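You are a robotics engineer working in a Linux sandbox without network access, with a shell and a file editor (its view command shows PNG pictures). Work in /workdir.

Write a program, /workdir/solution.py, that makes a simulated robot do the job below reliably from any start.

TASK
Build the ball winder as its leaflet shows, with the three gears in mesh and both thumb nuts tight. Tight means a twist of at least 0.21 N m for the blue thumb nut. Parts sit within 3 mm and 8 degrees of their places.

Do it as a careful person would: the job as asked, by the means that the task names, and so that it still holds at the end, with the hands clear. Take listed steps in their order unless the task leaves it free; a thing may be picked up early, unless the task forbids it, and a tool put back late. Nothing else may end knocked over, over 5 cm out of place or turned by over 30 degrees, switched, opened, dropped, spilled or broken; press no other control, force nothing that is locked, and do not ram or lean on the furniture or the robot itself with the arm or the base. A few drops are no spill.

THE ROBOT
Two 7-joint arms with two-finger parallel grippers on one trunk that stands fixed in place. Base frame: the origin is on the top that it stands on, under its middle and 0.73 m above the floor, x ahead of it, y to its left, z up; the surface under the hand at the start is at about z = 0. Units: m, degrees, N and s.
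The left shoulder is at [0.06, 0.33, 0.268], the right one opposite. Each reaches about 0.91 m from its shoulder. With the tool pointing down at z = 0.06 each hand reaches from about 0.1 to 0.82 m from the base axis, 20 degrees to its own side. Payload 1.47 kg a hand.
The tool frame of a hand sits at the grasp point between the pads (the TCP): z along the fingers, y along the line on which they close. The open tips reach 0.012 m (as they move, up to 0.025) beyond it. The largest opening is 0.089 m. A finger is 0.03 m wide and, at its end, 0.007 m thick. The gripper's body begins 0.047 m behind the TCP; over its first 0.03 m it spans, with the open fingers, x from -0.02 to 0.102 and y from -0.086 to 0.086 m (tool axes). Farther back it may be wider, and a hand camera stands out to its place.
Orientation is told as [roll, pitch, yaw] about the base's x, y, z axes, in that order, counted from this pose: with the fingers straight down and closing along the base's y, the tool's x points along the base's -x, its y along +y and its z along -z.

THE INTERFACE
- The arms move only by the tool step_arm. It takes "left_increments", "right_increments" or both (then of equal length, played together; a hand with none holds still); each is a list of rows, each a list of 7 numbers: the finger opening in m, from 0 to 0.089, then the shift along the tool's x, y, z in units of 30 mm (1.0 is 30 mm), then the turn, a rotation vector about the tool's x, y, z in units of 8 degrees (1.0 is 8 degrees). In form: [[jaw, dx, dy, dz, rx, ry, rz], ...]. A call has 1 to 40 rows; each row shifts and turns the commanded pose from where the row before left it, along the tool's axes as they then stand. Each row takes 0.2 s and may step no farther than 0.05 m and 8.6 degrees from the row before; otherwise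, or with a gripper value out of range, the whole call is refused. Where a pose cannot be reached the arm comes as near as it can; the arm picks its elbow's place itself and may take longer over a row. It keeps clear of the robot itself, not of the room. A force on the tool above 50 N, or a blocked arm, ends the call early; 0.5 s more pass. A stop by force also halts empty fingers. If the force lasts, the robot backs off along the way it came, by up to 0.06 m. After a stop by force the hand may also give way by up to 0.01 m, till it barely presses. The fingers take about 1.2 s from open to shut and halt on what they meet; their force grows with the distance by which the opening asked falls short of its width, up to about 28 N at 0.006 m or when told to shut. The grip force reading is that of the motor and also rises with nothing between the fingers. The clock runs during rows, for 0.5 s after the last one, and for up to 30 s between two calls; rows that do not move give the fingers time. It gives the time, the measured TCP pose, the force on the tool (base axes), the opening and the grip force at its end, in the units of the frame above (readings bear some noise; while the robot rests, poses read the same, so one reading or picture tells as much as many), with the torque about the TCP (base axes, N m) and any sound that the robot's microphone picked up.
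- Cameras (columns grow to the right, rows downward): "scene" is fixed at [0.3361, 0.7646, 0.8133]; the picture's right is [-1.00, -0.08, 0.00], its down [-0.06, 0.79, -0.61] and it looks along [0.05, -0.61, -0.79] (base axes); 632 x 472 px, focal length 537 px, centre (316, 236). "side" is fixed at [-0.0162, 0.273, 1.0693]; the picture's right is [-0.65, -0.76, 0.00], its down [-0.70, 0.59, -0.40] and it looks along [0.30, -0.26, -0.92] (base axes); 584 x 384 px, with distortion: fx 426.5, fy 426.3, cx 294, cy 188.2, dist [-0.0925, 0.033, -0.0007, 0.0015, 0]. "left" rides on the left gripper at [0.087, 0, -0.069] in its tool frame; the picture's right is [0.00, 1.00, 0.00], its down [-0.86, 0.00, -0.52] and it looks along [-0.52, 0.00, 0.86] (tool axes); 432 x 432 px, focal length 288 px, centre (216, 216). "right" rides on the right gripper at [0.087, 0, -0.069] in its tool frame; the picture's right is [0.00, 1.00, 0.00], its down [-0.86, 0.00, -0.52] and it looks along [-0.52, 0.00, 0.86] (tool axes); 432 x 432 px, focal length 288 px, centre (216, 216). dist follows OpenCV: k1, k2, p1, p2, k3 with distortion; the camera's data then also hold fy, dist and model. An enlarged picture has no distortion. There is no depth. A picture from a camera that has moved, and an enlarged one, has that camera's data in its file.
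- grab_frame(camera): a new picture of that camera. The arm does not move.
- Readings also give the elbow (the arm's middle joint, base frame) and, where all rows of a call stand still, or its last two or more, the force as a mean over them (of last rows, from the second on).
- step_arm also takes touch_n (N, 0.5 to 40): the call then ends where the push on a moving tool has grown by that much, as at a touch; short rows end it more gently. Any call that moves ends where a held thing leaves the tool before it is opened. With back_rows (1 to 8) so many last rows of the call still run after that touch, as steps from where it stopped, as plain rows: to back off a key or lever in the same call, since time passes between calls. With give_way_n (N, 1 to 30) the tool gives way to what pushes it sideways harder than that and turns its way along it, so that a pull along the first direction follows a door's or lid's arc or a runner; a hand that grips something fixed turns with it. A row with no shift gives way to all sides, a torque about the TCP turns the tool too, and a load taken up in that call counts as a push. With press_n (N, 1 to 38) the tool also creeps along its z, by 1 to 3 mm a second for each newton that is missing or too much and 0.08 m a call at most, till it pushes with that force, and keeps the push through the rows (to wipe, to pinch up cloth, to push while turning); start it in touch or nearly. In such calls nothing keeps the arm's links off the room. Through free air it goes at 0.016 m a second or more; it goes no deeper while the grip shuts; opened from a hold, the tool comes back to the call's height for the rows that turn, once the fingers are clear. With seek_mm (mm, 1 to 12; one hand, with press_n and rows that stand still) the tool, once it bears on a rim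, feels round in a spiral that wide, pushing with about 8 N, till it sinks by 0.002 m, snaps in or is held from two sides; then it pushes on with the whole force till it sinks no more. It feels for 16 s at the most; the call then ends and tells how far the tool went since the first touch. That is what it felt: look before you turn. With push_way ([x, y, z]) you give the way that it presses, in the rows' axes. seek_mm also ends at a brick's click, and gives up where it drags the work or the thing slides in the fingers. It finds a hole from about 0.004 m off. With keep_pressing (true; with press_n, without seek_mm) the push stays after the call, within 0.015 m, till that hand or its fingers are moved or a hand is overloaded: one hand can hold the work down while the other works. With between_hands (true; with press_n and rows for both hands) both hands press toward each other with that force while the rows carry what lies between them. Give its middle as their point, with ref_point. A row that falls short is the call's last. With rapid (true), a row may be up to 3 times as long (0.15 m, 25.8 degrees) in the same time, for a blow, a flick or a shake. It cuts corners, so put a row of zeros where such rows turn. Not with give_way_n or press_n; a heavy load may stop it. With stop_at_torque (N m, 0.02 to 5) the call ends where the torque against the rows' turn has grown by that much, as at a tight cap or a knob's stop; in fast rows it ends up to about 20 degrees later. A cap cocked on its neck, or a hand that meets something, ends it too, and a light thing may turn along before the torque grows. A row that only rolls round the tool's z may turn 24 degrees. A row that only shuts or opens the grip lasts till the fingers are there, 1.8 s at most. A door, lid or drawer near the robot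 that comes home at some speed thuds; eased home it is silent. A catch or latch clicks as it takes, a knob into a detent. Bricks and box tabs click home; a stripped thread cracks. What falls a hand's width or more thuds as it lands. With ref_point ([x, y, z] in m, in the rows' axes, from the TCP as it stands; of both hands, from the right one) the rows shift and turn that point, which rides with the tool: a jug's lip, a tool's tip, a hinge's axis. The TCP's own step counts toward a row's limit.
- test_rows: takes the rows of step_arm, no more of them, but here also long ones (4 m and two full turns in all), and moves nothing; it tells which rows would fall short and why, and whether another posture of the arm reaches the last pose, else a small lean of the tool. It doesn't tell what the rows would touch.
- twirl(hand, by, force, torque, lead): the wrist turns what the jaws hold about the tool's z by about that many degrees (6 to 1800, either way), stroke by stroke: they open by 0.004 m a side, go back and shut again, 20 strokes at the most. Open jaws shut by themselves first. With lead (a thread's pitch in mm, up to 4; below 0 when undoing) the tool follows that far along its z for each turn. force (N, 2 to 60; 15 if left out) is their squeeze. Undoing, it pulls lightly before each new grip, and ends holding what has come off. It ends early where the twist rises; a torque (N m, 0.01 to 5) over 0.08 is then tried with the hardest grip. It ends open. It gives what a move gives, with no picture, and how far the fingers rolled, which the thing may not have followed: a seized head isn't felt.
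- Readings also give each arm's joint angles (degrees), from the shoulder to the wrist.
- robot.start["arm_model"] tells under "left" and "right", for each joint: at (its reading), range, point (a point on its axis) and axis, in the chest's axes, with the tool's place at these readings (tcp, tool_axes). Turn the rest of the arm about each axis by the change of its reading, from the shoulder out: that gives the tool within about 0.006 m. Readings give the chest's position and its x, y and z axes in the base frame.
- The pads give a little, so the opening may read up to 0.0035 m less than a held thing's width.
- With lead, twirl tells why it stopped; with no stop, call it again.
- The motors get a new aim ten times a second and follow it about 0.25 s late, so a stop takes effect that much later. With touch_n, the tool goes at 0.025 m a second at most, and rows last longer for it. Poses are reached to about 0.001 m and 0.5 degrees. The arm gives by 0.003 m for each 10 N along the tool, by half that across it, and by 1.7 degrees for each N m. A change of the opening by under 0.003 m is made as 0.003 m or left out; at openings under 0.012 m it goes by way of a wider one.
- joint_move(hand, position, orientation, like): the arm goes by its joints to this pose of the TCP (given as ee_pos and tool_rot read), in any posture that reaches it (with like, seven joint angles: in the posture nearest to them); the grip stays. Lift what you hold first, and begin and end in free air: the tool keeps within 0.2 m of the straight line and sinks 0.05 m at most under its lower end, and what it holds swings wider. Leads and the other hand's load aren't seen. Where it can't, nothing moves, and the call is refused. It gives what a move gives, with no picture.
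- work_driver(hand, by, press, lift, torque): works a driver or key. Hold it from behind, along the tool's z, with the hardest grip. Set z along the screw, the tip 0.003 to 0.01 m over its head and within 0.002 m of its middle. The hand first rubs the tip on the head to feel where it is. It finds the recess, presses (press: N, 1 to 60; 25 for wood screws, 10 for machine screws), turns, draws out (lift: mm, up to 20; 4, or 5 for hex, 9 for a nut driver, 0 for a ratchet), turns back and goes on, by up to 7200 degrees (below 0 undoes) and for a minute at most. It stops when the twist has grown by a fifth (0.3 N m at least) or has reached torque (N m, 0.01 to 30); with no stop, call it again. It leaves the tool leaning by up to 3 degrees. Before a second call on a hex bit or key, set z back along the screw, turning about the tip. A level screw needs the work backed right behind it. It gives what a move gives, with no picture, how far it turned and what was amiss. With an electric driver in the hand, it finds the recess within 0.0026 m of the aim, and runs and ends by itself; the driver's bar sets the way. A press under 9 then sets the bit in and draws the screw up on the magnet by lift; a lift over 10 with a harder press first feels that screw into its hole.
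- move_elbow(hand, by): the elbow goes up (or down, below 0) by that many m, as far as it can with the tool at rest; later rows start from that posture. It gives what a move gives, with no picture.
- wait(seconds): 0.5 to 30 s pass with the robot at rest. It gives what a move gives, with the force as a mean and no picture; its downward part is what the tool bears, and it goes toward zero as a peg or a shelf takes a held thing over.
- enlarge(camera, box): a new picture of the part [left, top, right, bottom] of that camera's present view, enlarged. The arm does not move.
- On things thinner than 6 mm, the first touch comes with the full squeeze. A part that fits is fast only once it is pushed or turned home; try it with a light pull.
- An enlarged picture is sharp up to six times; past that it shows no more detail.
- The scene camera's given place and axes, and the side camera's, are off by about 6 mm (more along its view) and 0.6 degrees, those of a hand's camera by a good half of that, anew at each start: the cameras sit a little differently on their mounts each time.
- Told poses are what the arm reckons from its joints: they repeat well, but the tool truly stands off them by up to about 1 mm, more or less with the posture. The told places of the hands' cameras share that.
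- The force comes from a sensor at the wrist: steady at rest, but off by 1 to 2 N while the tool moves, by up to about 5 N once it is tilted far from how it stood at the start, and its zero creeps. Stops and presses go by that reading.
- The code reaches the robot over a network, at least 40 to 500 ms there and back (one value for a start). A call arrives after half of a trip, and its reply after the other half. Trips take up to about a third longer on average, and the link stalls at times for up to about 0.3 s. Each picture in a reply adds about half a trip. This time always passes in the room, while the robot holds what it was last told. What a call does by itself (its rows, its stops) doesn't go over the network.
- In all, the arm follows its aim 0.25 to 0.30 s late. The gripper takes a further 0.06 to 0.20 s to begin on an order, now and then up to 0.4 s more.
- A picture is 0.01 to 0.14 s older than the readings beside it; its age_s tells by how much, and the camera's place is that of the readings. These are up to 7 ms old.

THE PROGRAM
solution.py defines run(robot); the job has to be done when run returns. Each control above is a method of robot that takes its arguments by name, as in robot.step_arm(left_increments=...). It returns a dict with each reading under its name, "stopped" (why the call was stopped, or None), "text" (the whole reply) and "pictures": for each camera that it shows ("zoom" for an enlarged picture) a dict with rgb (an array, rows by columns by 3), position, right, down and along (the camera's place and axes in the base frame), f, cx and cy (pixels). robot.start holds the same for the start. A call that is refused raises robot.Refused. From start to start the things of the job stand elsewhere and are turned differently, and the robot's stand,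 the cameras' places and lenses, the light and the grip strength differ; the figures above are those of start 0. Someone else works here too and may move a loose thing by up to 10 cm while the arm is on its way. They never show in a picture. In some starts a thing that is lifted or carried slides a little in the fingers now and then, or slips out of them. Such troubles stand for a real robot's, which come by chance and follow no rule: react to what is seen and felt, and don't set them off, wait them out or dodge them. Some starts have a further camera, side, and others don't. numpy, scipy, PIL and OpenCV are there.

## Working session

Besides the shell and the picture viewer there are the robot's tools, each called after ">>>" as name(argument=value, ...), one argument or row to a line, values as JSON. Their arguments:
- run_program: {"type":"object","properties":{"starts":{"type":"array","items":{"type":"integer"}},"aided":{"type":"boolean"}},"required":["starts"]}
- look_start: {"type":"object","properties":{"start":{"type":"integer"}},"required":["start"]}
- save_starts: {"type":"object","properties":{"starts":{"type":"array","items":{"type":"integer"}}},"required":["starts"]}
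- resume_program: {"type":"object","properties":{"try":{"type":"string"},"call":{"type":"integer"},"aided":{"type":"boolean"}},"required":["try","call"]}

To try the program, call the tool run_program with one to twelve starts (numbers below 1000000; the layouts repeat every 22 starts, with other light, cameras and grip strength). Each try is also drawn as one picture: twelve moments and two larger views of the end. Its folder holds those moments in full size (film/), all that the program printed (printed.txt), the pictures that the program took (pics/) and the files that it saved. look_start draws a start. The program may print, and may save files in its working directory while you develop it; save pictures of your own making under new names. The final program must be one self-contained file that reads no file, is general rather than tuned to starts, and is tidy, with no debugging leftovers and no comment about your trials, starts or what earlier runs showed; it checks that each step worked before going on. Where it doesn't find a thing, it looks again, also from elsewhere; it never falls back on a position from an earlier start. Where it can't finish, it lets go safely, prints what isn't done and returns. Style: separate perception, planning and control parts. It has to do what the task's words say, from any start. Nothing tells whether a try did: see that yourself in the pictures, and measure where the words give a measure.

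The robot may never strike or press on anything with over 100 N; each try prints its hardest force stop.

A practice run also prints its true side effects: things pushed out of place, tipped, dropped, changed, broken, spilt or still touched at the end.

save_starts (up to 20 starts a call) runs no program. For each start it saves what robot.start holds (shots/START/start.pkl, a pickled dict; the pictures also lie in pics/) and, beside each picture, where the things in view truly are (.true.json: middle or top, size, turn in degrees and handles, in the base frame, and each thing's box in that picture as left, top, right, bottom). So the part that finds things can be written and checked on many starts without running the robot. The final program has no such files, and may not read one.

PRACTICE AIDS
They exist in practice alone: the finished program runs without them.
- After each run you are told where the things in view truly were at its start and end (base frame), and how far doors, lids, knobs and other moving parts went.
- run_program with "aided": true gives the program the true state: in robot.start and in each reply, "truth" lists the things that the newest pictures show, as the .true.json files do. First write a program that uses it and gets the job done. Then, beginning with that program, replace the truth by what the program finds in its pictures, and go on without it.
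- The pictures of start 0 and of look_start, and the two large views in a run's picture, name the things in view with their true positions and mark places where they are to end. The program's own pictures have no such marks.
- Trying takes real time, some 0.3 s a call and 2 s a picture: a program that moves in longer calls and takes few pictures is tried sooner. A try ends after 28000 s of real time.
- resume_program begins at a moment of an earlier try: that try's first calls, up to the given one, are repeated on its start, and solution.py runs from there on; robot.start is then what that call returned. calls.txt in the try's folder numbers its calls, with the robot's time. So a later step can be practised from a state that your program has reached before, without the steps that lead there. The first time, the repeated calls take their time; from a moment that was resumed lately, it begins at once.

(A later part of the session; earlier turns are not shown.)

>>> run_program(
  starts=[4,44,45,50,57,59],
)

```text
start 4: the program ran to its end; ended at 2660 s after 1521 calls; force stops 0; side effects: none; picture: runs/033_start4/film.png
truly, at the start (base frame, m): flanged brass bush middle [0.187, 0.22, 0.024], turned 124.0 degrees; flanged brass bush middle [0.17, 0.114, 0.015], turned -179.0 degrees; flanged brass bush middle [0.423, 0.116, 0.024], turned 153.0 degrees; large crank gear middle [0.366, 0.354, 0.035], turned 178.0 degrees; white idler gear middle [0.487, 0.196, 0.022], turned 87.0 degrees; black spool gear middle [0.226, 0.297, 0.023], turned 18.0 degrees; steel axle washer middle [0.225, 0.03, 0.019], turned -90.0 degrees; steel axle washer middle [0.225, -0.03, 0.019], turned -90.0 degrees; crank grip middle [0.529, 0.299, 0.037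], turned 86.0 degrees; slanted spool head middle [0.535, -0.367, 0.064], turned 145.0 degrees; spool disc middle [0.302, -0.319, 0.019], turned -145.0 degrees; winding spool middle [0.484, -0.302, 0.048], turned -110.0 degrees; wire yarn guide middle [0.335, -0.44, 0.08], turned -90.0 degrees; green tension post middle [0.501, -0.192, 0.035], turned -16.0 degrees; green tension post middle [0.173, -0.42, 0.026], turned 171.0 degrees; blue thumb nut middle [0.174, -0.135, 0.014], turned -18.0 degrees
truly, at the end (base frame, m): flanged brass bush middle [0.355, 0.011, 0.044], turned -150.0 degrees; flanged brass bush middle [0.354, -0.073, 0.044], turned 32.0 degrees; flanged brass bush middle [0.355, -0.126, 0.044], turned 58.0 degrees; large crank gear middle [0.355, 0.012, 0.059], turned -90.0 degrees; white idler gear middle [0.355, -0.073, 0.045], turned -37.0 degrees; black spool gear middle [0.355, -0.126, 0.047], turned 88.0 degrees; steel axle washer middle [0.354, 0.012, 0.06], turned -43.0 degrees; steel axle washer middle [0.354, -0.073, 0.06], turned 104.0 degrees; crank grip middle [0.355, 0.053, 0.072], turned -113.0 degrees; slanted spool head middle [0.355, -0.13, 0.104], turned -90.0 degrees; spool disc middle [0.355, -0.131, 0.114], turned -130.0 degrees; winding spool middle [0.355, -0.151, 0.158], turned 53.0 degrees; wire yarn guide middle [0.444, -0.341, 0.015], turned 89.0 degrees; green tension post middle [0.292, -0.143, 0.04], turned 57.0 degrees; green tension post middle [0.292, -0.1, 0.04], turned -38.0 degrees; blue thumb nut middle [0.355, 0.012, 0.072], turned 55.0 degrees
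Stopped: the yarn guide slipped from the fingers.  Not done: yarn guide.

start 44: the program ran to its end; ended at 2638 s after 1206 calls; force stops 0; side effects: none; picture: runs/033_start44/film.png
truly, at the start (base frame, m): flanged brass bush middle [0.232, 0.357, 0.024], turned -105.0 degrees; flanged brass bush middle [0.431, 0.221, 0.024], turned -127.0 degrees; flanged brass bush middle [0.17, -0.012, 0.015], turned -179.0 degrees; large crank gear middle [0.336, 0.287, 0.035], turned 174.0 degrees; white idler gear middle [0.419, 0.481, 0.019], turned -95.0 degrees; black spool gear middle [0.502, 0.204, 0.023], turned 38.0 degrees; steel axle washer middle [0.225, 0.13, 0.019], turned -90.0 degrees; steel axle washer middle [0.225, 0.07, 0.019], turned -90.0 degrees; crank grip middle [0.474, 0.398, 0.037], turned -114.0 degrees; slanted spool head middle [0.193, -0.27, 0.064], turned 132.0 degrees; spool disc middle [0.485, -0.096, 0.019], turned 123.0 degrees; winding spool middle [0.265, -0.374, 0.048], turned 123.0 degrees; wire yarn guide middle [0.335, -0.34, 0.08], turned -90.0 degrees; green tension post middle [0.175, 0.099, 0.026], turned 56.0 degrees; green tension post middle [0.428, -0.244, 0.035], turned 66.0 degrees; blue thumb nut middle [0.504, 0.051, 0.02], turned 95.0 degrees
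truly, at the end (base frame, m): flanged brass bush middle [0.355, 0.111, 0.044], turned -104.0 degrees; flanged brass bush middle [0.356, -0.026, 0.044], turned -95.0 degrees; flanged brass bush middle [0.356, 0.027, 0.044], turned 19.0 degrees; large crank gear middle [0.355, 0.111, 0.059], turned -90.0 degrees; white idler gear middle [0.356, 0.026, 0.045], turned -118.0 degrees; black spool gear middle [0.356, -0.026, 0.047], turned 180.0 degrees; steel axle washer middle [0.355, 0.111, 0.06], turned -116.0 degrees; steel axle washer middle [0.355, 0.027, 0.06], turned -135.0 degrees; crank grip middle [0.355, 0.152, 0.072], turned -71.0 degrees; slanted spool head middle [0.356, -0.031, 0.104], turned -90.0 degrees; spool disc middle [0.356, -0.031, 0.114], turned 2.0 degrees; winding spool middle [0.357, -0.051, 0.158], turned -149.0 degrees; wire yarn guide middle [0.299, -0.087, 0.083], turned 90.0 degrees; green tension post middle [0.293, -0.043, 0.04], turned -168.0 degrees; green tension post middle [0.294, 0.0, 0.04], turned 63.0 degrees; blue thumb nut middle [0.355, 0.026, 0.072], turned 66.0 degrees
The ball winder is built.

start 45: the program ran to its end; ended at 3453 s after 1765 calls; force stops 0; side effects: none; picture: runs/033_start45/film.png
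truly, at the start (base frame, m): flanged brass bush middle [0.208, 0.275, 0.024], turned 111.0 degrees; flanged brass bush middle [0.458, 0.159, 0.024], turned -129.0 degrees; flanged brass bush middle [0.171, 0.331, 0.019], turned 80.0 degrees; large crank gear middle [0.35, 0.26, 0.035], turned -90.0 degrees; white idler gear middle [0.443, 0.409, 0.022], turned -134.0 degrees; black spool gear middle [0.303, 0.433, 0.02], turned 96.0 degrees; steel axle washer middle [0.225, 0.08, 0.019], turned -90.0 degrees; steel axle washer middle [0.225, 0.02, 0.019], turned -90.0 degrees; crank grip middle [0.532, 0.338, 0.037], turned 111.0 degrees; slanted spool head middle [0.23, -0.423, 0.064], turned 152.0 degrees; spool disc middle [0.469, -0.273, 0.019], turned 93.0 degrees; winding spool middle [0.286, -0.23, 0.048], turned 104.0 degrees; wire yarn guide middle [0.335, -0.39, 0.08], turned -90.0 degrees; green tension post middle [0.466, -0.145, 0.035], turned 121.0 degrees; green tension post middle [0.472, -0.188, 0.035], turned -126.0 degrees; blue thumb nut middle [0.338, -0.188, 0.02], turned -62.0 degrees
truly, at the end (base frame, m): flanged brass bush middle [0.355, -0.024, 0.044], turned -172.0 degrees; flanged brass bush middle [0.356, -0.076, 0.044], turned -82.0 degrees; flanged brass bush middle [0.355, 0.061, 0.044], turned 97.0 degrees; large crank gear middle [0.355, 0.061, 0.059], turned -90.0 degrees; white idler gear middle [0.356, -0.024, 0.045], turned -88.0 degrees; black spool gear middle [0.356, -0.076, 0.047], turned -90.0 degrees; steel axle washer middle [0.355, 0.061, 0.06], turned -89.0 degrees; steel axle washer middle [0.355, -0.023, 0.06], turned -151.0 degrees; crank grip middle [0.355, 0.102, 0.072], turned -10.0 degrees; slanted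 spool head middle [0.356, -0.08, 0.104], turned -90.0 degrees; spool disc middle [0.356, -0.081, 0.114], turned -70.0 degrees; winding spool middle [0.356, -0.101, 0.158], turned -24.0 degrees; wire yarn guide middle [0.3, -0.137, 0.083], turned -90.0 degrees; green tension post middle [0.293, -0.093, 0.04], turned -138.0 degrees; green tension post middle [0.293, -0.051, 0.04], turned -141.0 degrees; blue thumb nut middle [0.355, -0.023, 0.072], turned -111.0 degrees
The ball winder is built.

start 50: the program ran to its end; ended at 2793 s after 1255 calls; force stops 0; side effects: none; picture: runs/033_start50/film.png
truly, at the start (base frame, m): flanged brass bush middle [0.358, 0.36, 0.024], turned 129.0 degrees; flanged brass bush middle [0.529, 0.293, 0.024], turned 113.0 degrees; flanged brass bush middle [0.448, 0.288, 0.024], turned -109.0 degrees; large crank gear middle [0.35, 0.26, 0.035], turned -90.0 degrees; white idler gear middle [0.19, 0.305, 0.022], turned -2.0 degrees; black spool gear middle [0.201, 0.215, 0.023], turned 87.0 degrees; steel axle washer middle [0.225, 0.08, 0.019], turned -90.0 degrees; steel axle washer middle [0.225, 0.02, 0.019], turned -90.0 degrees; crank grip middle [0.258, 0.348, 0.037], turned -98.0 degrees; slanted spool head middle [0.467, -0.168, 0.064], turned 19.0 degrees; spool disc middle [0.484, -0.434, 0.019], turned -117.0 degrees; winding spool middle [0.531, -0.285, 0.048], turned 148.0 degrees; wire yarn guide middle [0.335, -0.39, 0.08], turned -90.0 degrees; green tension post middle [0.229, -0.296, 0.035], turned -14.0 degrees; green tension post middle [0.28, -0.427, 0.035], turned 50.0 degrees; blue thumb nut middle [0.384, -0.205, 0.02], turned -36.0 degrees
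truly, at the end (base frame, m): flanged brass bush middle [0.355, 0.062, 0.044], turned 140.0 degrees; flanged brass bush middle [0.355, -0.023, 0.044], turned 113.0 degrees; flanged brass bush middle [0.355, -0.076, 0.044], turned -142.0 degrees; large crank gear middle [0.355, 0.061, 0.059], turned -91.0 degrees; white idler gear middle [0.355, -0.024, 0.045], turned 116.0 degrees; black spool gear middle [0.355, -0.077, 0.047], turned 92.0 degrees; steel axle washer middle [0.355, 0.062, 0.06], turned 140.0 degrees; steel axle washer middle [0.355, -0.023, 0.06], turned -135.0 degrees; crank grip middle [0.355, 0.103, 0.072], turned -97.0 degrees; slanted spool head middle [0.355, -0.081, 0.104], turned -90.0 degrees; spool disc middle [0.431, -0.492, 0.01], turned -67.0 degrees; winding spool middle [0.543, -0.272, 0.048], turned 144.0 degrees; wire yarn guide middle [0.335, -0.39, 0.08], turned -90.0 degrees; green tension post middle [0.229, -0.296, 0.035], turned -14.0 degrees; green tension post middle [0.28, -0.427, 0.035], turned 50.0 degrees; blue thumb nut middle [0.355, -0.023, 0.072], turned 157.0 degrees
Stopped: there is no way to take the spool disc.  Not done: spool disc, winding spool, inner tension post, outer tension post, yarn guide.

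start 57: the program ran to its end; ended at 2225 s after 1004 calls; force stops 0; side effects: none; picture: runs/033_start57/film.png
truly, at the start (base frame, m): flanged brass bush middle [0.217, 0.445, 0.024], turned 93.0 degrees; flanged brass bush middle [0.34, 0.22, 0.024], turned 70.0 degrees; flanged brass bush middle [0.264, 0.261, 0.024], turned -113.0 degrees; large crank gear middle [0.469, 0.301, 0.035], turned -68.0 degrees; white idler gear middle [0.489, 0.476, 0.02], turned 81.0 degrees; black spool gear middle [0.322, 0.387, 0.023], turned -47.0 degrees; steel axle washer middle [0.225, 0.13, 0.019], turned -90.0 degrees; steel axle washer middle [0.225, 0.07, 0.019], turned -90.0 degrees; crank grip middle [0.476, 0.076, 0.037], turned 137.0 degrees; slanted spool head middle [0.235, -0.331, 0.064], turned -71.0 degrees; spool disc middle [0.496, -0.341, 0.019], turned 105.0 degrees; winding spool middle [0.117, 0.07, 0.016], turned -94.0 degrees; wire yarn guide middle [0.335, -0.34, 0.08], turned -90.0 degrees; green tension post middle [0.445, -0.082, 0.035], turned -87.0 degrees; green tension post middle [0.385, -0.15, 0.035], turned -137.0 degrees; blue thumb nut middle [0.312, -0.228, 0.02], turned -88.0 degrees
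truly, at the end (base frame, m): flanged brass bush middle [0.355, 0.111, 0.044], turned 79.0 degrees; flanged brass bush middle [0.355, -0.026, 0.044], turned -84.0 degrees; flanged brass bush middle [0.355, 0.027, 0.044], turned -172.0 degrees; large crank gear middle [0.355, 0.111, 0.059], turned -91.0 degrees; white idler gear middle [0.355, 0.026, 0.045], turned -114.0 degrees; black spool gear middle [0.354, -0.026, 0.047], turned 86.0 degrees; steel axle washer middle [0.355, 0.111, 0.061], turned 64.0 degrees; steel axle washer middle [0.355, 0.027, 0.06], turned 101.0 degrees; crank grip middle [0.476, 0.076, 0.037], turned 137.0 degrees; slanted spool head middle [0.235, -0.331, 0.064], turned -71.0 degrees; spool disc middle [0.496, -0.341, 0.019], turned 105.0 degrees; winding spool middle [0.117, 0.07, 0.016], turned -94.0 degrees; wire yarn guide middle [0.335, -0.34, 0.08], turned -90.0 degrees; green tension post middle [0.445, -0.082, 0.035], turned -87.0 degrees; green tension post middle [0.385, -0.15, 0.035], turned -137.0 degrees; blue thumb nut middle [0.355, 0.027, 0.072], turned 13.0 degrees
Stopped: there is no way to take the thumb nut.  Not done: thumb nut on the crank axle, crank grip, spool head, spool disc, winding spool, inner tension post, outer tension post, yarn guide.

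start 59: the program ran to its end; ended at 1606 s after 850 calls; force stops 0; side effects: none; picture: runs/033_start59/film.png
truly, at the start (base frame, m): flanged brass bush middle [0.259, 0.334, 0.024], turned 85.0 degrees; flanged brass bush middle [0.494, 0.345, 0.024], turned -47.0 degrees; flanged brass bush middle [0.489, 0.229, 0.024], turned 77.0 degrees; large crank gear middle [0.35, 0.31, 0.035], turned -90.0 degrees; white idler gear middle [0.225, 0.469, 0.022], turned 173.0 degrees; black spool gear middle [0.493, 0.475, 0.022], turned 138.0 degrees; steel axle washer middle [0.225, 0.13, 0.019], turned -90.0 degrees; steel axle washer middle [0.225, 0.07, 0.019], turned -90.0 degrees; crank grip middle [0.536, 0.284, 0.037], turned 27.0 degrees; slanted spool head middle [0.393, -0.307, 0.064], turned 37.0 degrees; spool disc middle [0.189, -0.133, 0.019], turned 88.0 degrees; winding spool middle [0.218, -0.028, 0.048], turned -179.0 degrees; wire yarn guide middle [0.335, -0.34, 0.08], turned -90.0 degrees; green tension post middle [0.177, 0.043, 0.026], turned 41.0 degrees; green tension post middle [0.431, -0.238, 0.035], turned 98.0 degrees; blue thumb nut middle [0.505, -0.111, 0.02], turned 19.0 degrees
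truly, at the end (base frame, m): flanged brass bush middle [0.356, 0.111, 0.044], turned 71.0 degrees; flanged brass bush middle [0.356, -0.026, 0.044], turned -137.0 degrees; flanged brass bush middle [0.356, 0.027, 0.044], turned -58.0 degrees; large crank gear middle [0.356, 0.111, 0.059], turned -90.0 degrees; white idler gear middle [0.356, 0.027, 0.046], turned 64.0 degrees; black spool gear middle [0.356, -0.026, 0.047], turned 1.0 degrees; steel axle washer middle [0.356, 0.026, 0.064], turned -57.0 degrees; steel axle washer middle [0.355, 0.027, 0.061], turned -149.0 degrees; crank grip middle [0.536, 0.284, 0.037], turned 27.0 degrees; slanted spool head middle [0.393, -0.307, 0.064], turned 37.0 degrees; spool disc middle [0.189, -0.133, 0.019], turned 88.0 degrees; winding spool middle [0.218, -0.028, 0.048], turned -179.0 degrees; wire yarn guide middle [0.335, -0.34, 0.08], turned -90.0 degrees; green tension post middle [0.177, 0.043, 0.026], turned 41.0 degrees; green tension post middle [0.431, -0.238, 0.035], turned 98.0 degrees; blue thumb nut middle [0.505, -0.111, 0.02], turned 19.0 degrees
Stopped: the washer is nowhere to be seen.  Not done: washer on the crank axle, thumb nut on the idler axle, thumb nut on the crank axle, crank grip, spool head, spool disc, winding spool, inner tension post, outer tension post, yarn guide.
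```

```bash
cd /workdir/runs; for s in 4 44 45 50 57 59; do echo "--- $s"; grep -E "INJECT|TROUBLE|RECOVER|SHOVE|CRASH|GUISE|met |shoved" 033_start$s/notes.txt | cut -c1-170 | head -60; done
```

```text
--- 4
#136 TROUBLE the brass bush does not lie as it did
#185 TROUBLE the brass bush slipped from the fingers
#504 INJECT drop washer (354.39 11.25 162.98) tilt 0.35@37 yaw -45.0
#506 TROUBLE the washer slipped from the fingers
#594 INJECT drop thumb nut (444.92 27.29 161.19) tilt 0.75@-141 yaw -64.0
#596 TROUBLE the thumb nut slipped from the fingers
#786 TROUBLE the crank grip slipped from the fingers
#1000 INJECT drop tension post (500.61 -191.86 158.32) tilt 1.25@-164 yaw 0.4
#1002 TROUBLE the tension post slipped from the fingers
#1131 INJECT drop yarn guide (333.33 -437.91 160.07) tilt 1.18@-138 yaw 91.1
#1133 TROUBLE the yarn guide slipped from the fingers
--- 44
#202 TROUBLE no way for the right arm
#587 INJECT drop spool head (196.12 -273.01 159.01) tilt 0.19@-66 yaw 131.4
#589 TROUBLE the spool head slipped from the fingers
#628 TROUBLE there is no way to take the spool head
#637 SHOVE spool head left (158.49 -268.70 38.40) tilt 140.00@-135 yaw -73.2 [-0.17  0.98  0.  ] [-9.55 54.16 0.00]
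#647    met (157.00 -260.20 39.20) tilt 140.05@-135 yaw -73.1 [ 1.9  1.  -0.4] None
#648    shoved (147.60 -206.90 38.00) tilt 140.05@-135 yaw -73.1 [ 1.9  1.3 -0.4] None
#650 TROUBLE there is no way to take the spool head
#696 TROUBLE there is no way to take the spool head
#710 SHOVE spool head left (93.14 -196.12 36.13) tilt 160.00@-135 yaw -30.9 [0.5  0.87 0.  ] [15.00 25.98 0.00]
#722    met (97.30 -189.50 36.00) tilt 159.94@-135 yaw -30.8 [ 1.7  0.7 -0.1] None
#723    shoved (111.60 -163.40 36.30) tilt 159.92@-135 yaw -30.8 [ 2.   0.9 -0.2] None
#725 TROUBLE there is no way to take the spool head
#964 INJECT drop tension post (428.03 -243.14 159.33) tilt 0.43@177 yaw 0.0
#966 TROUBLE the tension post slipped from the fingers
#1042 INJECT drop tension post (433.38 -237.54 246.01) tilt 90.09@48 yaw 155.3
#1044 TROUBLE the tension post slipped from the fingers
--- 45
#407 TROUBLE the spool gear slipped from the fingers
#498 INJECT drop washer (223.96 80.47 162.81) tilt 0.35@111 yaw -0.0
#500 TROUBLE the washer slipped from the fingers
#575 INJECT drop washer (223.61 100.05 161.85) tilt 18.52@78 yaw -1.5
#577 TROUBLE the washer slipped from the fingers
#659 INJECT drop thumb nut (287.33 -89.82 159.68) tilt 2.64@-161 yaw 7.4
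#661 TROUBLE the thumb nut slipped from the fingers
#722 TROUBLE the thumb nut does not sit right
#816 INJECT drop thumb nut (405.04 -102.22 180.83) tilt 179.67@98 yaw -0.2
#818 TROUBLE the thumb nut slipped from the fingers
#1066 INJECT drop spool head (370.87 -323.01 234.58) tilt 30.11@176 yaw 139.7
#1068 TROUBLE the spool head slipped from the fingers
#1103 TROUBLE there is no way to take the spool head
#1112 SHOVE spool head left (328.78 -239.99 76.66) tilt 180.00@0 yaw -130.0 [-0. -0. -1.] [42.13 -35.35 0.00]
#1123    met (328.20 -240.00 71.10) tilt 179.78@-13 yaw -129.9 [-0.2 -0.4 -0.3] stopped in row 9 (left hand): the force on the tool changed by as much as was asked; the c
#1124    shoved (371.00 -274.90 71.90) tilt 179.80@-40 yaw -129.9 [ 0.2 -0.6 -0.3] None
#1126 TROUBLE there is no way to take the spool head
#1160 TROUBLE there is no way to take the spool head
#1169 SHOVE spool head left (227.77 -166.55 37.67) tilt 180.00@0 yaw 140.0 [ 0.77 -0.64  0.  ] [22.98 -19.28 0.00]
#1181    met (234.30 -171.90 38.20) tilt 179.90@-40 yaw 140.2 [-0.2 -0.1 -1. ] None
#1182    shoved (258.40 -191.30 41.40) tilt 179.33@-67 yaw 140.0 [-1.1  4.   6.9] None
#1184 TROUBLE there is no way to take the spool head
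#1219 TROUBLE there is no way to take the spool head
#1229 SHOVE spool head right (338.30 -248.02 76.68) tilt 160.00@180 yaw -90.0 [-0. -0. -1.] [30.00 0.00 0.00]
#1233    met (338.30 -247.90 71.50) tilt 160.00@180 yaw -90.1 [ 0.1 -1.2  1.6] stopped in row 8 (right hand): the force on the tool changed by as much as was asked; the c
#1234    shoved (367.90 -247.70 71.80) tilt 160.00@180 yaw -90.1 [ 0.3 -1.3  1.1] None
#1236 TROUBLE there is no way to take the spool head
#1267 TROUBLE there is no way to take the spool head
#1277 SHOVE spool head left (363.24 -253.62 75.82) tilt 180.00@0 yaw 180.0 [-0. -0. -1.] [30.00 0.00 0.00]
#1288    met (363.30 -254.00 71.20) tilt 179.86@-135 yaw 179.9 [ 0.6 -0.9 -0.2] stopped in row 9 (left hand): the force on the tool changed by as much as was asked; the c
#1289    shoved (393.10 -253.60 71.10) tilt 179.86@-135 yaw 179.9 [ 0.1 -0.4 -0.8] None
#1291 TROUBLE there is no way to take the spool head
#1327 TROUBLE there is no way to take the spool head
#1337 SHOVE spool head left (311.33 -267.90 60.12) tilt 160.00@-135 yaw -68.7 [0.94 0.34 0.  ] [28.19 10.26 0.00]
#1346    met (319.90 -264.90 60.20) tilt 159.96@-135 yaw -68.6 [ 0.4 -0.7 -0.6] None
#1347    shoved (348.30 -254.10 59.50) tilt 159.96@-135 yaw -68.6 [ 0.  -0.7 -0.8] None
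#1349 TROUBLE there is no way to take the spool head
#1521 INJECT drop winding spool (287.87 -194.72 162.50) tilt 5.52@-100 yaw 51.8
#1523 TROUBLE the winding spool slipped from the fingers
#1692 INJECT drop yarn guide (330.59 -477.71 159.47) tilt 26.07@58 yaw 77.2
#1694 TROUBLE the yarn guide slipped from the fingers
--- 50
#357 INJECT drop washer (223.98 78.44 162.69) tilt 0.27@-160 yaw -0.1
#359 TROUBLE the washer slipped from the fingers
#449 INJECT drop washer (224.75 67.38 164.08) tilt 26.41@-90 yaw 0.2
#451 TROUBLE the washer slipped from the fingers
#588 INJECT drop thumb nut (420.78 -319.93 160.21) tilt 0.14@-99 yaw -0.0
#590 TROUBLE the thumb nut slipped from the fingers
#711 INJECT drop spool head (427.40 -131.21 160.99) tilt 0.35@-5 yaw -17.1
#713 TROUBLE the spool head slipped from the fingers
#832 TROUBLE the spool disc does not lie as it did
#876 INJECT drop spool disc (514.90 -302.58 200.24) tilt 10.05@-96 yaw 53.9
#878 TROUBLE the spool disc slipped from the fingers
#913 TROUBLE there is no way to take the spool disc
#923 SHOVE spool disc right (405.08 -357.37 39.19) tilt 160.00@135 yaw 30.9 [ 0.5  -0.87  0.  ] [27.50 -47.63 0.00]
#927    met (409.90 -364.20 38.90) tilt 160.16@135 yaw 31.1 [-1.4  0.7 -0.8] None
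#928    shoved (436.80 -413.10 39.10) tilt 160.16@135 yaw 31.1 [-1.3  0.5 -0.8] None
#930 TROUBLE there is no way to take the spool disc
#966 TROUBLE there is no way to take the spool disc
#975 SHOVE spool disc right (497.45 -401.64 35.08) tilt 180.00@0 yaw -30.0 [-0.5  -0.87  0.  ] [-15.00 -25.98 0.00]
#980    met (492.40 -409.90 34.20) tilt 180.00@0 yaw -30.2 [-1.1  0.5 -1.1] None
#981    shoved (477.90 -435.90 34.40) tilt 180.00@0 yaw -30.2 [-1.2  0.7 -1.1] None
#983 TROUBLE there is no way to take the spool disc
#1020 TROUBLE there is no way to take the spool disc
#1030 SHOVE spool disc right (419.95 -530.61 28.04) tilt 180.00@0 yaw 150.0 [0.5  0.87 0.  ] [15.00 25.98 0.00]
#1039    met (424.90 -522.10 27.60) tilt 179.86@-165 yaw 150.1 [-1.2  0.  -1.2] None
#1040    shoved (439.50 -496.70 28.00) tilt 179.86@-165 yaw 150.1 [-0.5  0.1 -1.3] None
#1042 TROUBLE there is no way to take the spool disc
#1080 TROUBLE there is no way to take the spool disc
#1091 SHOVE spool disc right (464.89 -451.81 48.60) tilt 180.00@0 yaw -120.0 [-0. -0. -1.] [-15.00 -25.98 0.00]
#1095    met (465.00 -451.80 44.60) tilt 179.90@150 yaw -120.1 [-1.   0.1 -0.9] stopped in row 7 (right hand): the force on the tool changed by as much as was asked; the 
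#1096    shoved (450.00 -477.90 44.50) tilt 179.80@150 yaw -120.1 [-0.8  0.2 -1.3] None
#1098 TROUBLE there is no way to take the spool disc
#1132 TROUBLE there is no way to take the spool disc
#1141 SHOVE spool disc right (472.96 -442.97 50.81) tilt 160.00@135 yaw 59.1 [-0. -0. -1.] [-15.00 -25.98 0.00]
#1148    met (472.80 -442.70 45.50) tilt 159.94@134 yaw 58.9 [-0.7  0.4 -0.6] stopped in row 9 (right hand): the force on the tool changed by as much as was asked; the co
#1149    shoved (457.50 -468.50 46.40) tilt 160.04@134 yaw 58.9 [0.1 0.8 0.8] None
#1151 TROUBLE there is no way to take the spool disc
#1192 TROUBLE there is no way to take the spool disc
#1202 SHOVE spool disc right (500.62 -430.71 34.94) tilt 180.00@0 yaw -140.0 [-0.77 -0.64  0.  ] [-22.98 -19.28 0.00]
#1207    met (493.20 -436.90 34.70) tilt 179.86@-5 yaw -140.1 [-1.   0.9 -1.4] None
#1208    shoved (470.80 -456.00 34.40) tilt 179.86@-5 yaw -140.1 [-0.9  0.7 -1.4] None
#1210 TROUBLE there is no way to take the spool disc
#1252 TROUBLE there is no way to take the spool disc
--- 57
#327 INJECT drop spool gear (322.38 385.42 160.02) tilt 0.12@-88 yaw 43.4
#329 TROUBLE the spool gear slipped from the fingers
#452 INJECT drop washer (224.60 129.10 163.20) tilt 0.27@-89 yaw 0.1
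#454 TROUBLE the washer slipped from the fingers
#529 INJECT drop thumb nut (523.78 -115.35 160.90) tilt 0.57@114 yaw -0.0
#531 TROUBLE the thumb nut slipped from the fingers
#610 TROUBLE there is no way to take the thumb nut
#621 SHOVE thumb nut right (467.71 -50.27 39.76) tilt 160.00@-45 yaw 30.9 [ 0.5  -0.87  0.  ] [27.50 -47.63 0.00]
#626    met (472.40 -57.20 39.40) tilt 160.13@-45 yaw 30.8 [0.7 0.7 0.2] None
#627    shoved (498.90 -105.10 39.80) tilt 160.16@-45 yaw 30.8 [0.6 0.5 0.2] None
#629 TROUBLE there is no way to take the thumb nut
#664 TROUBLE there is no way to take the thumb nut
#675 SHOVE thumb nut right (510.71 -99.72 38.15) tilt 180.00@0 yaw -100.0 [-0.17 -0.98  0.  ] [-9.55 -54.16 0.00]
#682    met (509.20 -108.60 37.40) tilt 179.78@-73 yaw -100.0 [0.4 0.2 0.6] None
#683    shoved (499.70 -162.40 37.50) tilt 179.86@-55 yaw -100.0 [0.7 0.4 0.4] None
#685 TROUBLE there is no way to take the thumb nut
#718 TROUBLE there is no way to take the thumb nut
#726 SHOVE thumb nut right (511.01 -164.15 38.06) tilt 180.00@0 yaw 150.0 [-0.5  -0.87  0.  ] [-15.00 -25.98 0.00]
#732    met (506.90 -172.40 37.80) tilt 179.90@-30 yaw 149.9 [0.6 0.2 0.5] None
#733    shoved (491.00 -198.50 37.50) tilt 179.90@-30 yaw 149.9 [0.5 0.4 0.5] None
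#735 TROUBLE there is no way to take the thumb nut
#766 TROUBLE there is no way to take the thumb nut
#777 SHOVE thumb nut right (459.30 -254.69 37.95) tilt 180.00@0 yaw 60.0 [0.5  0.87 0.  ] [15.00 25.98 0.00]
#781    met (463.60 -246.40 37.60) tilt 179.86@-165 yaw 60.2 [0.4 0.4 0. ] None
#782    shoved (478.50 -220.60 37.70) tilt 179.78@177 yaw 60.2 [0.3 0.4 0.2] None
#784 TROUBLE there is no way to take the thumb nut
#819 TROUBLE there is no way to take the thumb nut
#830 SHOVE thumb nut right (498.04 -166.88 40.70) tilt 160.00@90 yaw -28.5 [-0.5  -0.87  0.  ] [-15.00 -25.98 0.00]
#836    met (493.50 -174.80 40.80) tilt 160.10@90 yaw -28.5 [0.2 0.1 0.2] None
#837    shoved (478.40 -200.50 40.90) tilt 160.10@90 yaw -28.5 [0.  0.4 0.4] None
#839 TROUBLE there is no way to take the thumb nut
#875 TROUBLE there is no way to take the thumb nut
#885 SHOVE thumb nut right (498.11 -258.61 37.88) tilt 180.00@0 yaw -80.0 [-0.17  0.98  0.  ] [-5.21 29.54 0.00]
#889    met (496.60 -249.50 37.90) tilt 179.72@-125 yaw -80.1 [0.7 0.3 0.1] None
#890    shoved (491.00 -220.30 37.70) tilt 179.72@-125 yaw -80.1 [0.9 0.2 0.2] None
#892 TROUBLE there is no way to take the thumb nut
#926 TROUBLE there is no way to take the thumb nut
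#938 SHOVE thumb nut right (486.48 -156.44 42.11) tilt 160.00@180 yaw 169.4 [-0.17 -0.98  0.  ] [-5.21 -29.54 0.00]
#942    met (484.70 -164.90 42.20) tilt 160.03@-179 yaw 169.4 [0.8 0.3 0.7] None
#943    shoved (479.00 -194.50 42.50) tilt 160.03@-179 yaw 169.4 [0.9 0.2 0.5] None
#945 TROUBLE there is no way to take the thumb nut
#977 TROUBLE there is no way to take the thumb nut
#988 SHOVE thumb nut right (518.81 -207.34 38.02) tilt 180.00@0 yaw 110.0 [-0.94 -0.34  0.  ] [-28.19 -10.26 0.00]
#992    met (510.40 -210.30 37.70) tilt 179.90@110 yaw 110.0 [ 1.1  1.  -0.1] None
#993    shoved (482.20 -220.90 38.00) tilt 179.90@110 yaw 109.9 [1.1 1.1 0. ] None
#995 TROUBLE there is no way to take the thumb nut
--- 59
#185 TROUBLE no way for the right arm
#185 TROUBLE no way for the right arm
#185 TROUBLE no way for the right arm
#242 INJECT drop crank gear (559.79 157.31 392.16) tilt 67.31@169 yaw -104.6
#244 TROUBLE the crank gear slipped from the fingers
#328 TROUBLE the idler gear slipped from the fingers
#476 INJECT drop washer (356.21 27.55 162.55) tilt 0.20@25 yaw -45.1
#478 TROUBLE the washer slipped from the fingers
#500    candidate 0.19 (325.45 14.43 48.51) tilt 34.92@18 yaw 21.8 GUISE
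#558 TROUBLE there is no way to take the washer
#627    candidate 0.26 (142.65 664.08 -0.22) tilt 0.01@78 yaw 167.4 GUISE
#639    candidate 0.24 (576.70 -3.92 7.58) tilt 17.68@-180 yaw 89.6 GUISE
#700    candidate 0.26 (142.65 664.08 -0.22) tilt 0.01@78 yaw 167.4 GUISE
#700    candidate 0.24 (577.77 -4.43 7.24) tilt 20.24@180 yaw 90.2 GUISE
#724    candidate 0.26 (142.65 664.08 -0.22) tilt 0.01@78 yaw 167.4 GUISE
#724    candidate 0.22 (576.93 4.97 7.59) tilt 18.08@-180 yaw 89.7 GUISE
#752    candidate 0.37 (3.35 42.29 -0.29) tilt 0.01@-133 yaw 136.7 GUISE
#773    candidate 0.26 (142.65 664.08 -0.22) tilt 0.01@78 yaw 167.4 GUISE
#796    candidate 0.37 (3.35 42.29 -0.29) tilt 0.01@-133 yaw 136.7 GUISE
#796    candidate 0.23 (782.57 544.42 0.57) tilt 43.89@180 yaw -90.1 GUISE
#845    candidate 0.37 (3.35 42.29 -0.29) tilt 0.01@-133 yaw 136.7 GUISE
```

```bash
cd /workdir/runs; sed -n '/#1131 INJECT/,$p' 033_start4/notes.txt | cut -c1-210 | head -90
```

```text
#1131 INJECT drop yarn guide (333.33 -437.91 160.07) tilt 1.18@-138 yaw 91.1
#1133 TROUBLE the yarn guide slipped from the fingers
#1133 search yarn guide
#1145    candidate 0.69 (296.46 -454.09 14.52) tilt 90.33@74 yaw 164.0 
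#1158 study yarn guide 3 score 0.74 support 0.65 (296.46 -454.09 14.52) tilt 90.33@74 yaw 164.0 -> (297.61 -451.65 14.10) tilt 89.43@74 yaw 164.1
#1158 plan yarn guide right STAGED cost 8.1 (0.00 20.45 50.50) tilt 90.00@-90 yaw -90.0
#1165 remeasure yarn guide 4 score 0.76 0.84 support 0.68 0.78 (297.61 -451.65 14.10) tilt 89.43@74 yaw 164.1 -> (297.09 -450.95 13.61) tilt 89.18@74 yaw 164.0 OK
#1168 remeasure yarn guide 5 score 0.77 0.84 support 0.70 0.77 (297.09 -450.95 13.61) tilt 89.18@74 yaw 164.0 -> (297.03 -450.92 13.27) tilt 89.11@74 yaw 164.1 OK
#1171 gripped yarn guide True opening 16.0 of 16.0 (-50.50 0.37 21.24) tilt 89.99@-0 yaw -90.1 F [ 0.5 -0.3  0.1]
#1174 in hand yarn guide support 0.77 (0.39 -0.42 0.85) tilt 0.18@126 yaw -0.1
#1176 REFUSED joint_move it found no way there; nothing moved
#1176 REFUSED joint_move it found no way there; nothing moved
#1186 in hand yarn guide support 0.77 (-0.23 0.25 0.18) tilt 0.25@-68 yaw 0.1
#1188 set down yarn guide (375.90 -340.05 16.86) tilt 92.00@0 yaw 90.0 (376.08 -340.34 15.71) tilt 92.20@-0 yaw 89.9 stopped in row 12 (right hand): the force on the tool changed by as much as was asked; the co
#1191 plan yarn guide right STAGED cost 5.4 (0.00 24.01 45.46) tilt 135.00@-90 yaw 90.0
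#1210 study yarn guide 3 score 0.73 support 0.64 (376.08 -340.34 16.86) tilt 92.00@0 yaw 90.0 -> (374.45 -341.27 12.83) tilt 88.69@-0 yaw 90.0
#1210 plan yarn guide right STAGED cost 5.2 (0.00 24.01 47.46) tilt 135.00@-90 yaw 90.0
#1220 remeasure yarn guide 4 score 0.77 0.87 support 0.68 0.80 (374.45 -341.27 12.83) tilt 88.69@-0 yaw 90.0 -> (374.48 -341.14 12.99) tilt 89.02@-0 yaw 89.9 OK
#1223 remeasure yarn guide 5 score 0.78 0.87 support 0.69 0.79 (374.48 -341.14 12.99) tilt 89.02@-0 yaw 89.9 -> (373.72 -341.19 13.84) tilt 89.03@-0 yaw 90.0 OK
#1226 gripped yarn guide True opening 16.0 of 16.0 (16.35 -0.21 49.87) tilt 134.91@-180 yaw 90.0 F [ 0.5 -0.8 -0.1]
#1229 in hand yarn guide support 0.83 (-0.56 -0.94 0.83) tilt 0.49@-5 yaw 0.5
#1234 in hand yarn guide support 0.80 (0.06 0.06 -0.02) tilt 0.41@-95 yaw -0.1
#1236 set down yarn guide (375.90 -340.05 16.86) tilt 92.00@0 yaw 90.0 (375.45 -339.89 14.53) tilt 92.05@-0 yaw 90.0 stopped in row 12 (right hand): the force on the tool changed by as much as was asked; the co
#1239 plan yarn guide right STAGED cost 5.4 (0.00 24.01 45.46) tilt 135.00@-90 yaw 90.0
#1254 study yarn guide 3 score 0.77 support 0.70 (375.45 -339.89 16.86) tilt 92.00@0 yaw 90.0 -> (375.13 -340.06 13.86) tilt 89.65@-0 yaw 89.7
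#1254 plan yarn guide right STAGED cost 5.2 (0.00 24.01 47.46) tilt 135.00@-90 yaw 90.0
#1264 remeasure yarn guide 4 score 0.78 0.88 support 0.70 0.82 (375.13 -340.06 13.86) tilt 89.65@-0 yaw 89.7 -> (374.94 -339.90 13.87) tilt 89.55@-0 yaw 89.7 OK
#1267 remeasure yarn guide 5 score 0.81 0.88 support 0.75 0.83 (374.94 -339.90 13.87) tilt 89.55@-0 yaw 89.7 -> (375.28 -339.88 14.15) tilt 89.81@-0 yaw 89.7 OK
#1270 gripped yarn guide True opening 16.0 of 16.0 (16.40 0.05 50.83) tilt 134.92@180 yaw 90.1 F [ 0.4 -0.2  0.8]
#1273 in hand yarn guide support 0.81 (-0.79 -1.37 0.31) tilt 1.47@53 yaw 0.9
#1278 in hand yarn guide support 0.80 (0.04 0.15 -0.07) tilt 1.10@-93 yaw 0.0
#1280 set down yarn guide (375.90 -340.05 16.86) tilt 92.00@0 yaw 90.0 (375.80 -340.02 14.55) tilt 91.83@-0 yaw 89.9 stopped in row 12 (right hand): the force on the tool changed by as much as was asked; the co
#1283 plan yarn guide right STAGED cost 5.4 (0.00 24.01 45.46) tilt 135.00@-90 yaw 90.0
#1298 study yarn guide 3 score 0.73 support 0.62 (375.80 -340.02 16.86) tilt 92.00@0 yaw 90.0 -> (374.92 -339.72 13.08) tilt 88.63@-1 yaw 88.9
#1298 plan yarn guide right STAGED cost 5.2 (0.00 24.01 45.46) tilt 135.00@-90 yaw 90.0
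#1308 remeasure yarn guide 4 score 0.78 0.87 support 0.69 0.78 (374.92 -339.72 13.08) tilt 88.63@-1 yaw 88.9 -> (375.58 -339.56 13.54) tilt 89.43@-1 yaw 88.9 OK
#1311 remeasure yarn guide 5 score 0.80 0.88 support 0.72 0.81 (375.58 -339.56 13.54) tilt 89.43@-1 yaw 88.9 -> (375.88 -339.53 14.00) tilt 89.69@-1 yaw 88.9 OK
#1314 gripped yarn guide True opening 16.0 of 16.0 (14.62 -0.31 49.09) tilt 135.02@-180 yaw 89.9 F [ 0.8 -0.5 -0.4]
#1317 in hand yarn guide support 0.78 (-0.28 -1.39 -0.34) tilt 0.16@-41 yaw 0.0
#1322 in hand yarn guide support 0.80 (-0.08 0.06 -0.07) tilt 0.96@-90 yaw -0.0
#1324 set down yarn guide (375.90 -340.05 16.86) tilt 92.00@0 yaw 90.0 (375.70 -339.96 13.80) tilt 92.05@0 yaw 90.1 stopped in row 12 (right hand): the force on the tool changed by as much as was asked; the com
#1327 plan yarn guide right STAGED cost 5.4 (0.00 24.01 45.46) tilt 135.00@-90 yaw 90.0
#1342 study yarn guide 3 score 0.75 support 0.68 (375.70 -339.96 16.86) tilt 92.00@0 yaw 90.0 -> (375.59 -339.87 13.77) tilt 89.56@-0 yaw 89.7
#1342 plan yarn guide right STAGED cost 4.0 (0.00 23.95 22.41) tilt 105.00@-90 yaw 90.0
#1352 remeasure yarn guide 4 score 0.79 0.84 support 0.71 0.75 (375.59 -339.87 13.77) tilt 89.56@-0 yaw 89.7 -> (375.62 -339.98 13.92) tilt 89.82@-0 yaw 89.6 OK
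#1355 remeasure yarn guide 5 score 0.80 0.83 support 0.72 0.74 (375.62 -339.98 13.92) tilt 89.82@-0 yaw 89.6 -> (375.86 -339.85 13.78) tilt 89.80@-0 yaw 89.7 OK
#1358 gripped yarn guide True opening 16.0 of 16.0 (15.35 0.13 29.28) tilt 104.82@180 yaw 90.0 F [ 0.6 -0.4 -0.1]
#1361 in hand yarn guide support 0.75 (-0.22 -0.64 1.26) tilt 1.97@-90 yaw -0.0
#1366 in hand yarn guide support 0.76 (-0.16 -1.10 0.50) tilt 0.86@79 yaw -0.0
#1368 set down yarn guide (375.90 -340.05 16.86) tilt 92.00@0 yaw 90.0 (376.79 -340.27 12.89) tilt 92.01@0 yaw 90.3 None
#1371 plan yarn guide right STAGED cost 5.4 (0.00 24.01 45.46) tilt 135.00@-90 yaw 90.0
#1386 study yarn guide 3 score 0.77 support 0.70 (376.79 -340.27 16.86) tilt 92.00@0 yaw 90.0 -> (374.98 -340.17 14.04) tilt 89.77@-0 yaw 90.0
#1386 plan yarn guide right STAGED cost 4.0 (0.00 23.95 22.41) tilt 105.00@-90 yaw 90.0
#1396 remeasure yarn guide 4 score 0.79 0.85 support 0.72 0.78 (374.98 -340.17 14.04) tilt 89.77@-0 yaw 90.0 -> (375.28 -340.21 14.22) tilt 89.97@-0 yaw 90.0 OK
#1399 remeasure yarn guide 5 score 0.80 0.83 support 0.72 0.75 (375.28 -340.21 14.22) tilt 89.97@-0 yaw 90.0 -> (375.27 -340.19 13.73) tilt 89.65@-0 yaw 90.0 OK
#1402 gripped yarn guide True opening 16.0 of 16.0 (15.72 -0.38 29.07) tilt 105.17@180 yaw 90.0 F [ 0.6 -0.9 -0.5]
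#1405 in hand yarn guide support 0.70 (-0.16 -0.97 0.28) tilt 0.57@100 yaw 0.1
#1410 in hand yarn guide support 0.70 (-0.11 -0.73 0.29) tilt 0.66@81 yaw 0.1
#1412 set down yarn guide (375.90 -340.05 16.86) tilt 92.00@0 yaw 90.0 (376.96 -340.13 14.08) tilt 91.62@-0 yaw 90.0 None
#1415 plan yarn guide right STAGED cost 5.4 (0.00 24.01 45.46) tilt 135.00@-90 yaw 90.0
#1430 study yarn guide 3 score 0.75 support 0.67 (376.96 -340.13 16.86) tilt 92.00@0 yaw 90.0 -> (375.77 -340.35 13.68) tilt 89.48@-0 yaw 89.9
#1430 plan yarn guide right STAGED cost 4.0 (0.00 23.95 22.41) tilt 105.00@-90 yaw 90.0
#1440 remeasure yarn guide 4 score 0.78 0.83 support 0.69 0.74 (375.77 -340.35 13.68) tilt 89.48@-0 yaw 89.9 -> (376.09 -340.16 14.06) tilt 89.80@-0 yaw 89.8 OK
#1443 remeasure yarn guide 5 score 0.78 0.83 support 0.68 0.73 (376.09 -340.16 14.06) tilt 89.80@-0 yaw 89.8 -> (375.70 -340.27 13.39) tilt 89.28@-0 yaw 89.8 OK
#1446 gripped yarn guide True opening 16.0 of 16.0 (15.89 0.67 29.37) tilt 105.14@-180 yaw 90.1 F [ 0.6 -0.9 -0.6]
#1449 in hand yarn guide support 0.70 (-0.13 -0.39 1.01) tilt 0.55@147 yaw 0.0
#1454 in hand yarn guide support 0.71 (-0.04 -1.39 0.67) tilt 0.88@84 yaw 0.3
#1456 set down yarn guide (375.90 -340.05 16.86) tilt 92.00@0 yaw 90.0 (376.99 -340.32 14.24) tilt 91.48@-0 yaw 89.7 None
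#1459 plan yarn guide right STAGED cost 5.4 (0.00 24.01 45.46) tilt 135.00@-90 yaw 90.0
#1474 study yarn guide 3 score 0.76 support 0.69 (376.99 -340.32 16.86) tilt 92.00@0 yaw 90.0 -> (375.34 -340.87 14.01) tilt 89.67@-0 yaw 89.8
#1474 plan yarn guide right STAGED cost 4.0 (0.00 23.95 22.41) tilt 105.00@-90 yaw 90.0
#1484 remeasure yarn guide 4 score 0.77 0.85 support 0.68 0.75 (375.34 -340.87 14.01) tilt 89.67@-0 yaw 89.8 -> (375.22 -340.78 13.88) tilt 89.45@-0 yaw 89.8 OK
#1487 remeasure yarn guide 5 score 0.80 0.84 support 0.72 0.76 (375.22 -340.78 13.88) tilt 89.45@-0 yaw 89.8 -> (375.40 -340.81 14.10) tilt 89.85@-0 yaw 89.8 OK
#1490 gripped yarn guide True opening 16.0 of 16.0 (15.18 0.52 29.25) tilt 104.86@-180 yaw 90.0 F [ 0.8 -0.8 -0.5]
#1493 in hand yarn guide support 0.64 (-0.18 -4.38 1.74) tilt 0.79@70 yaw 2.5
#1505 in hand yarn guide support 0.62 (0.05 1.05 -0.11) tilt 1.52@-90 yaw 0.0
#1507 set down yarn guide (375.90 -340.05 16.86) tilt 92.00@0 yaw 90.0 (376.94 -340.14 17.88) tilt 92.04@0 yaw 90.1 stopped in row 9 (right hand): the force on the tool changed by as much as was asked; the comm
```

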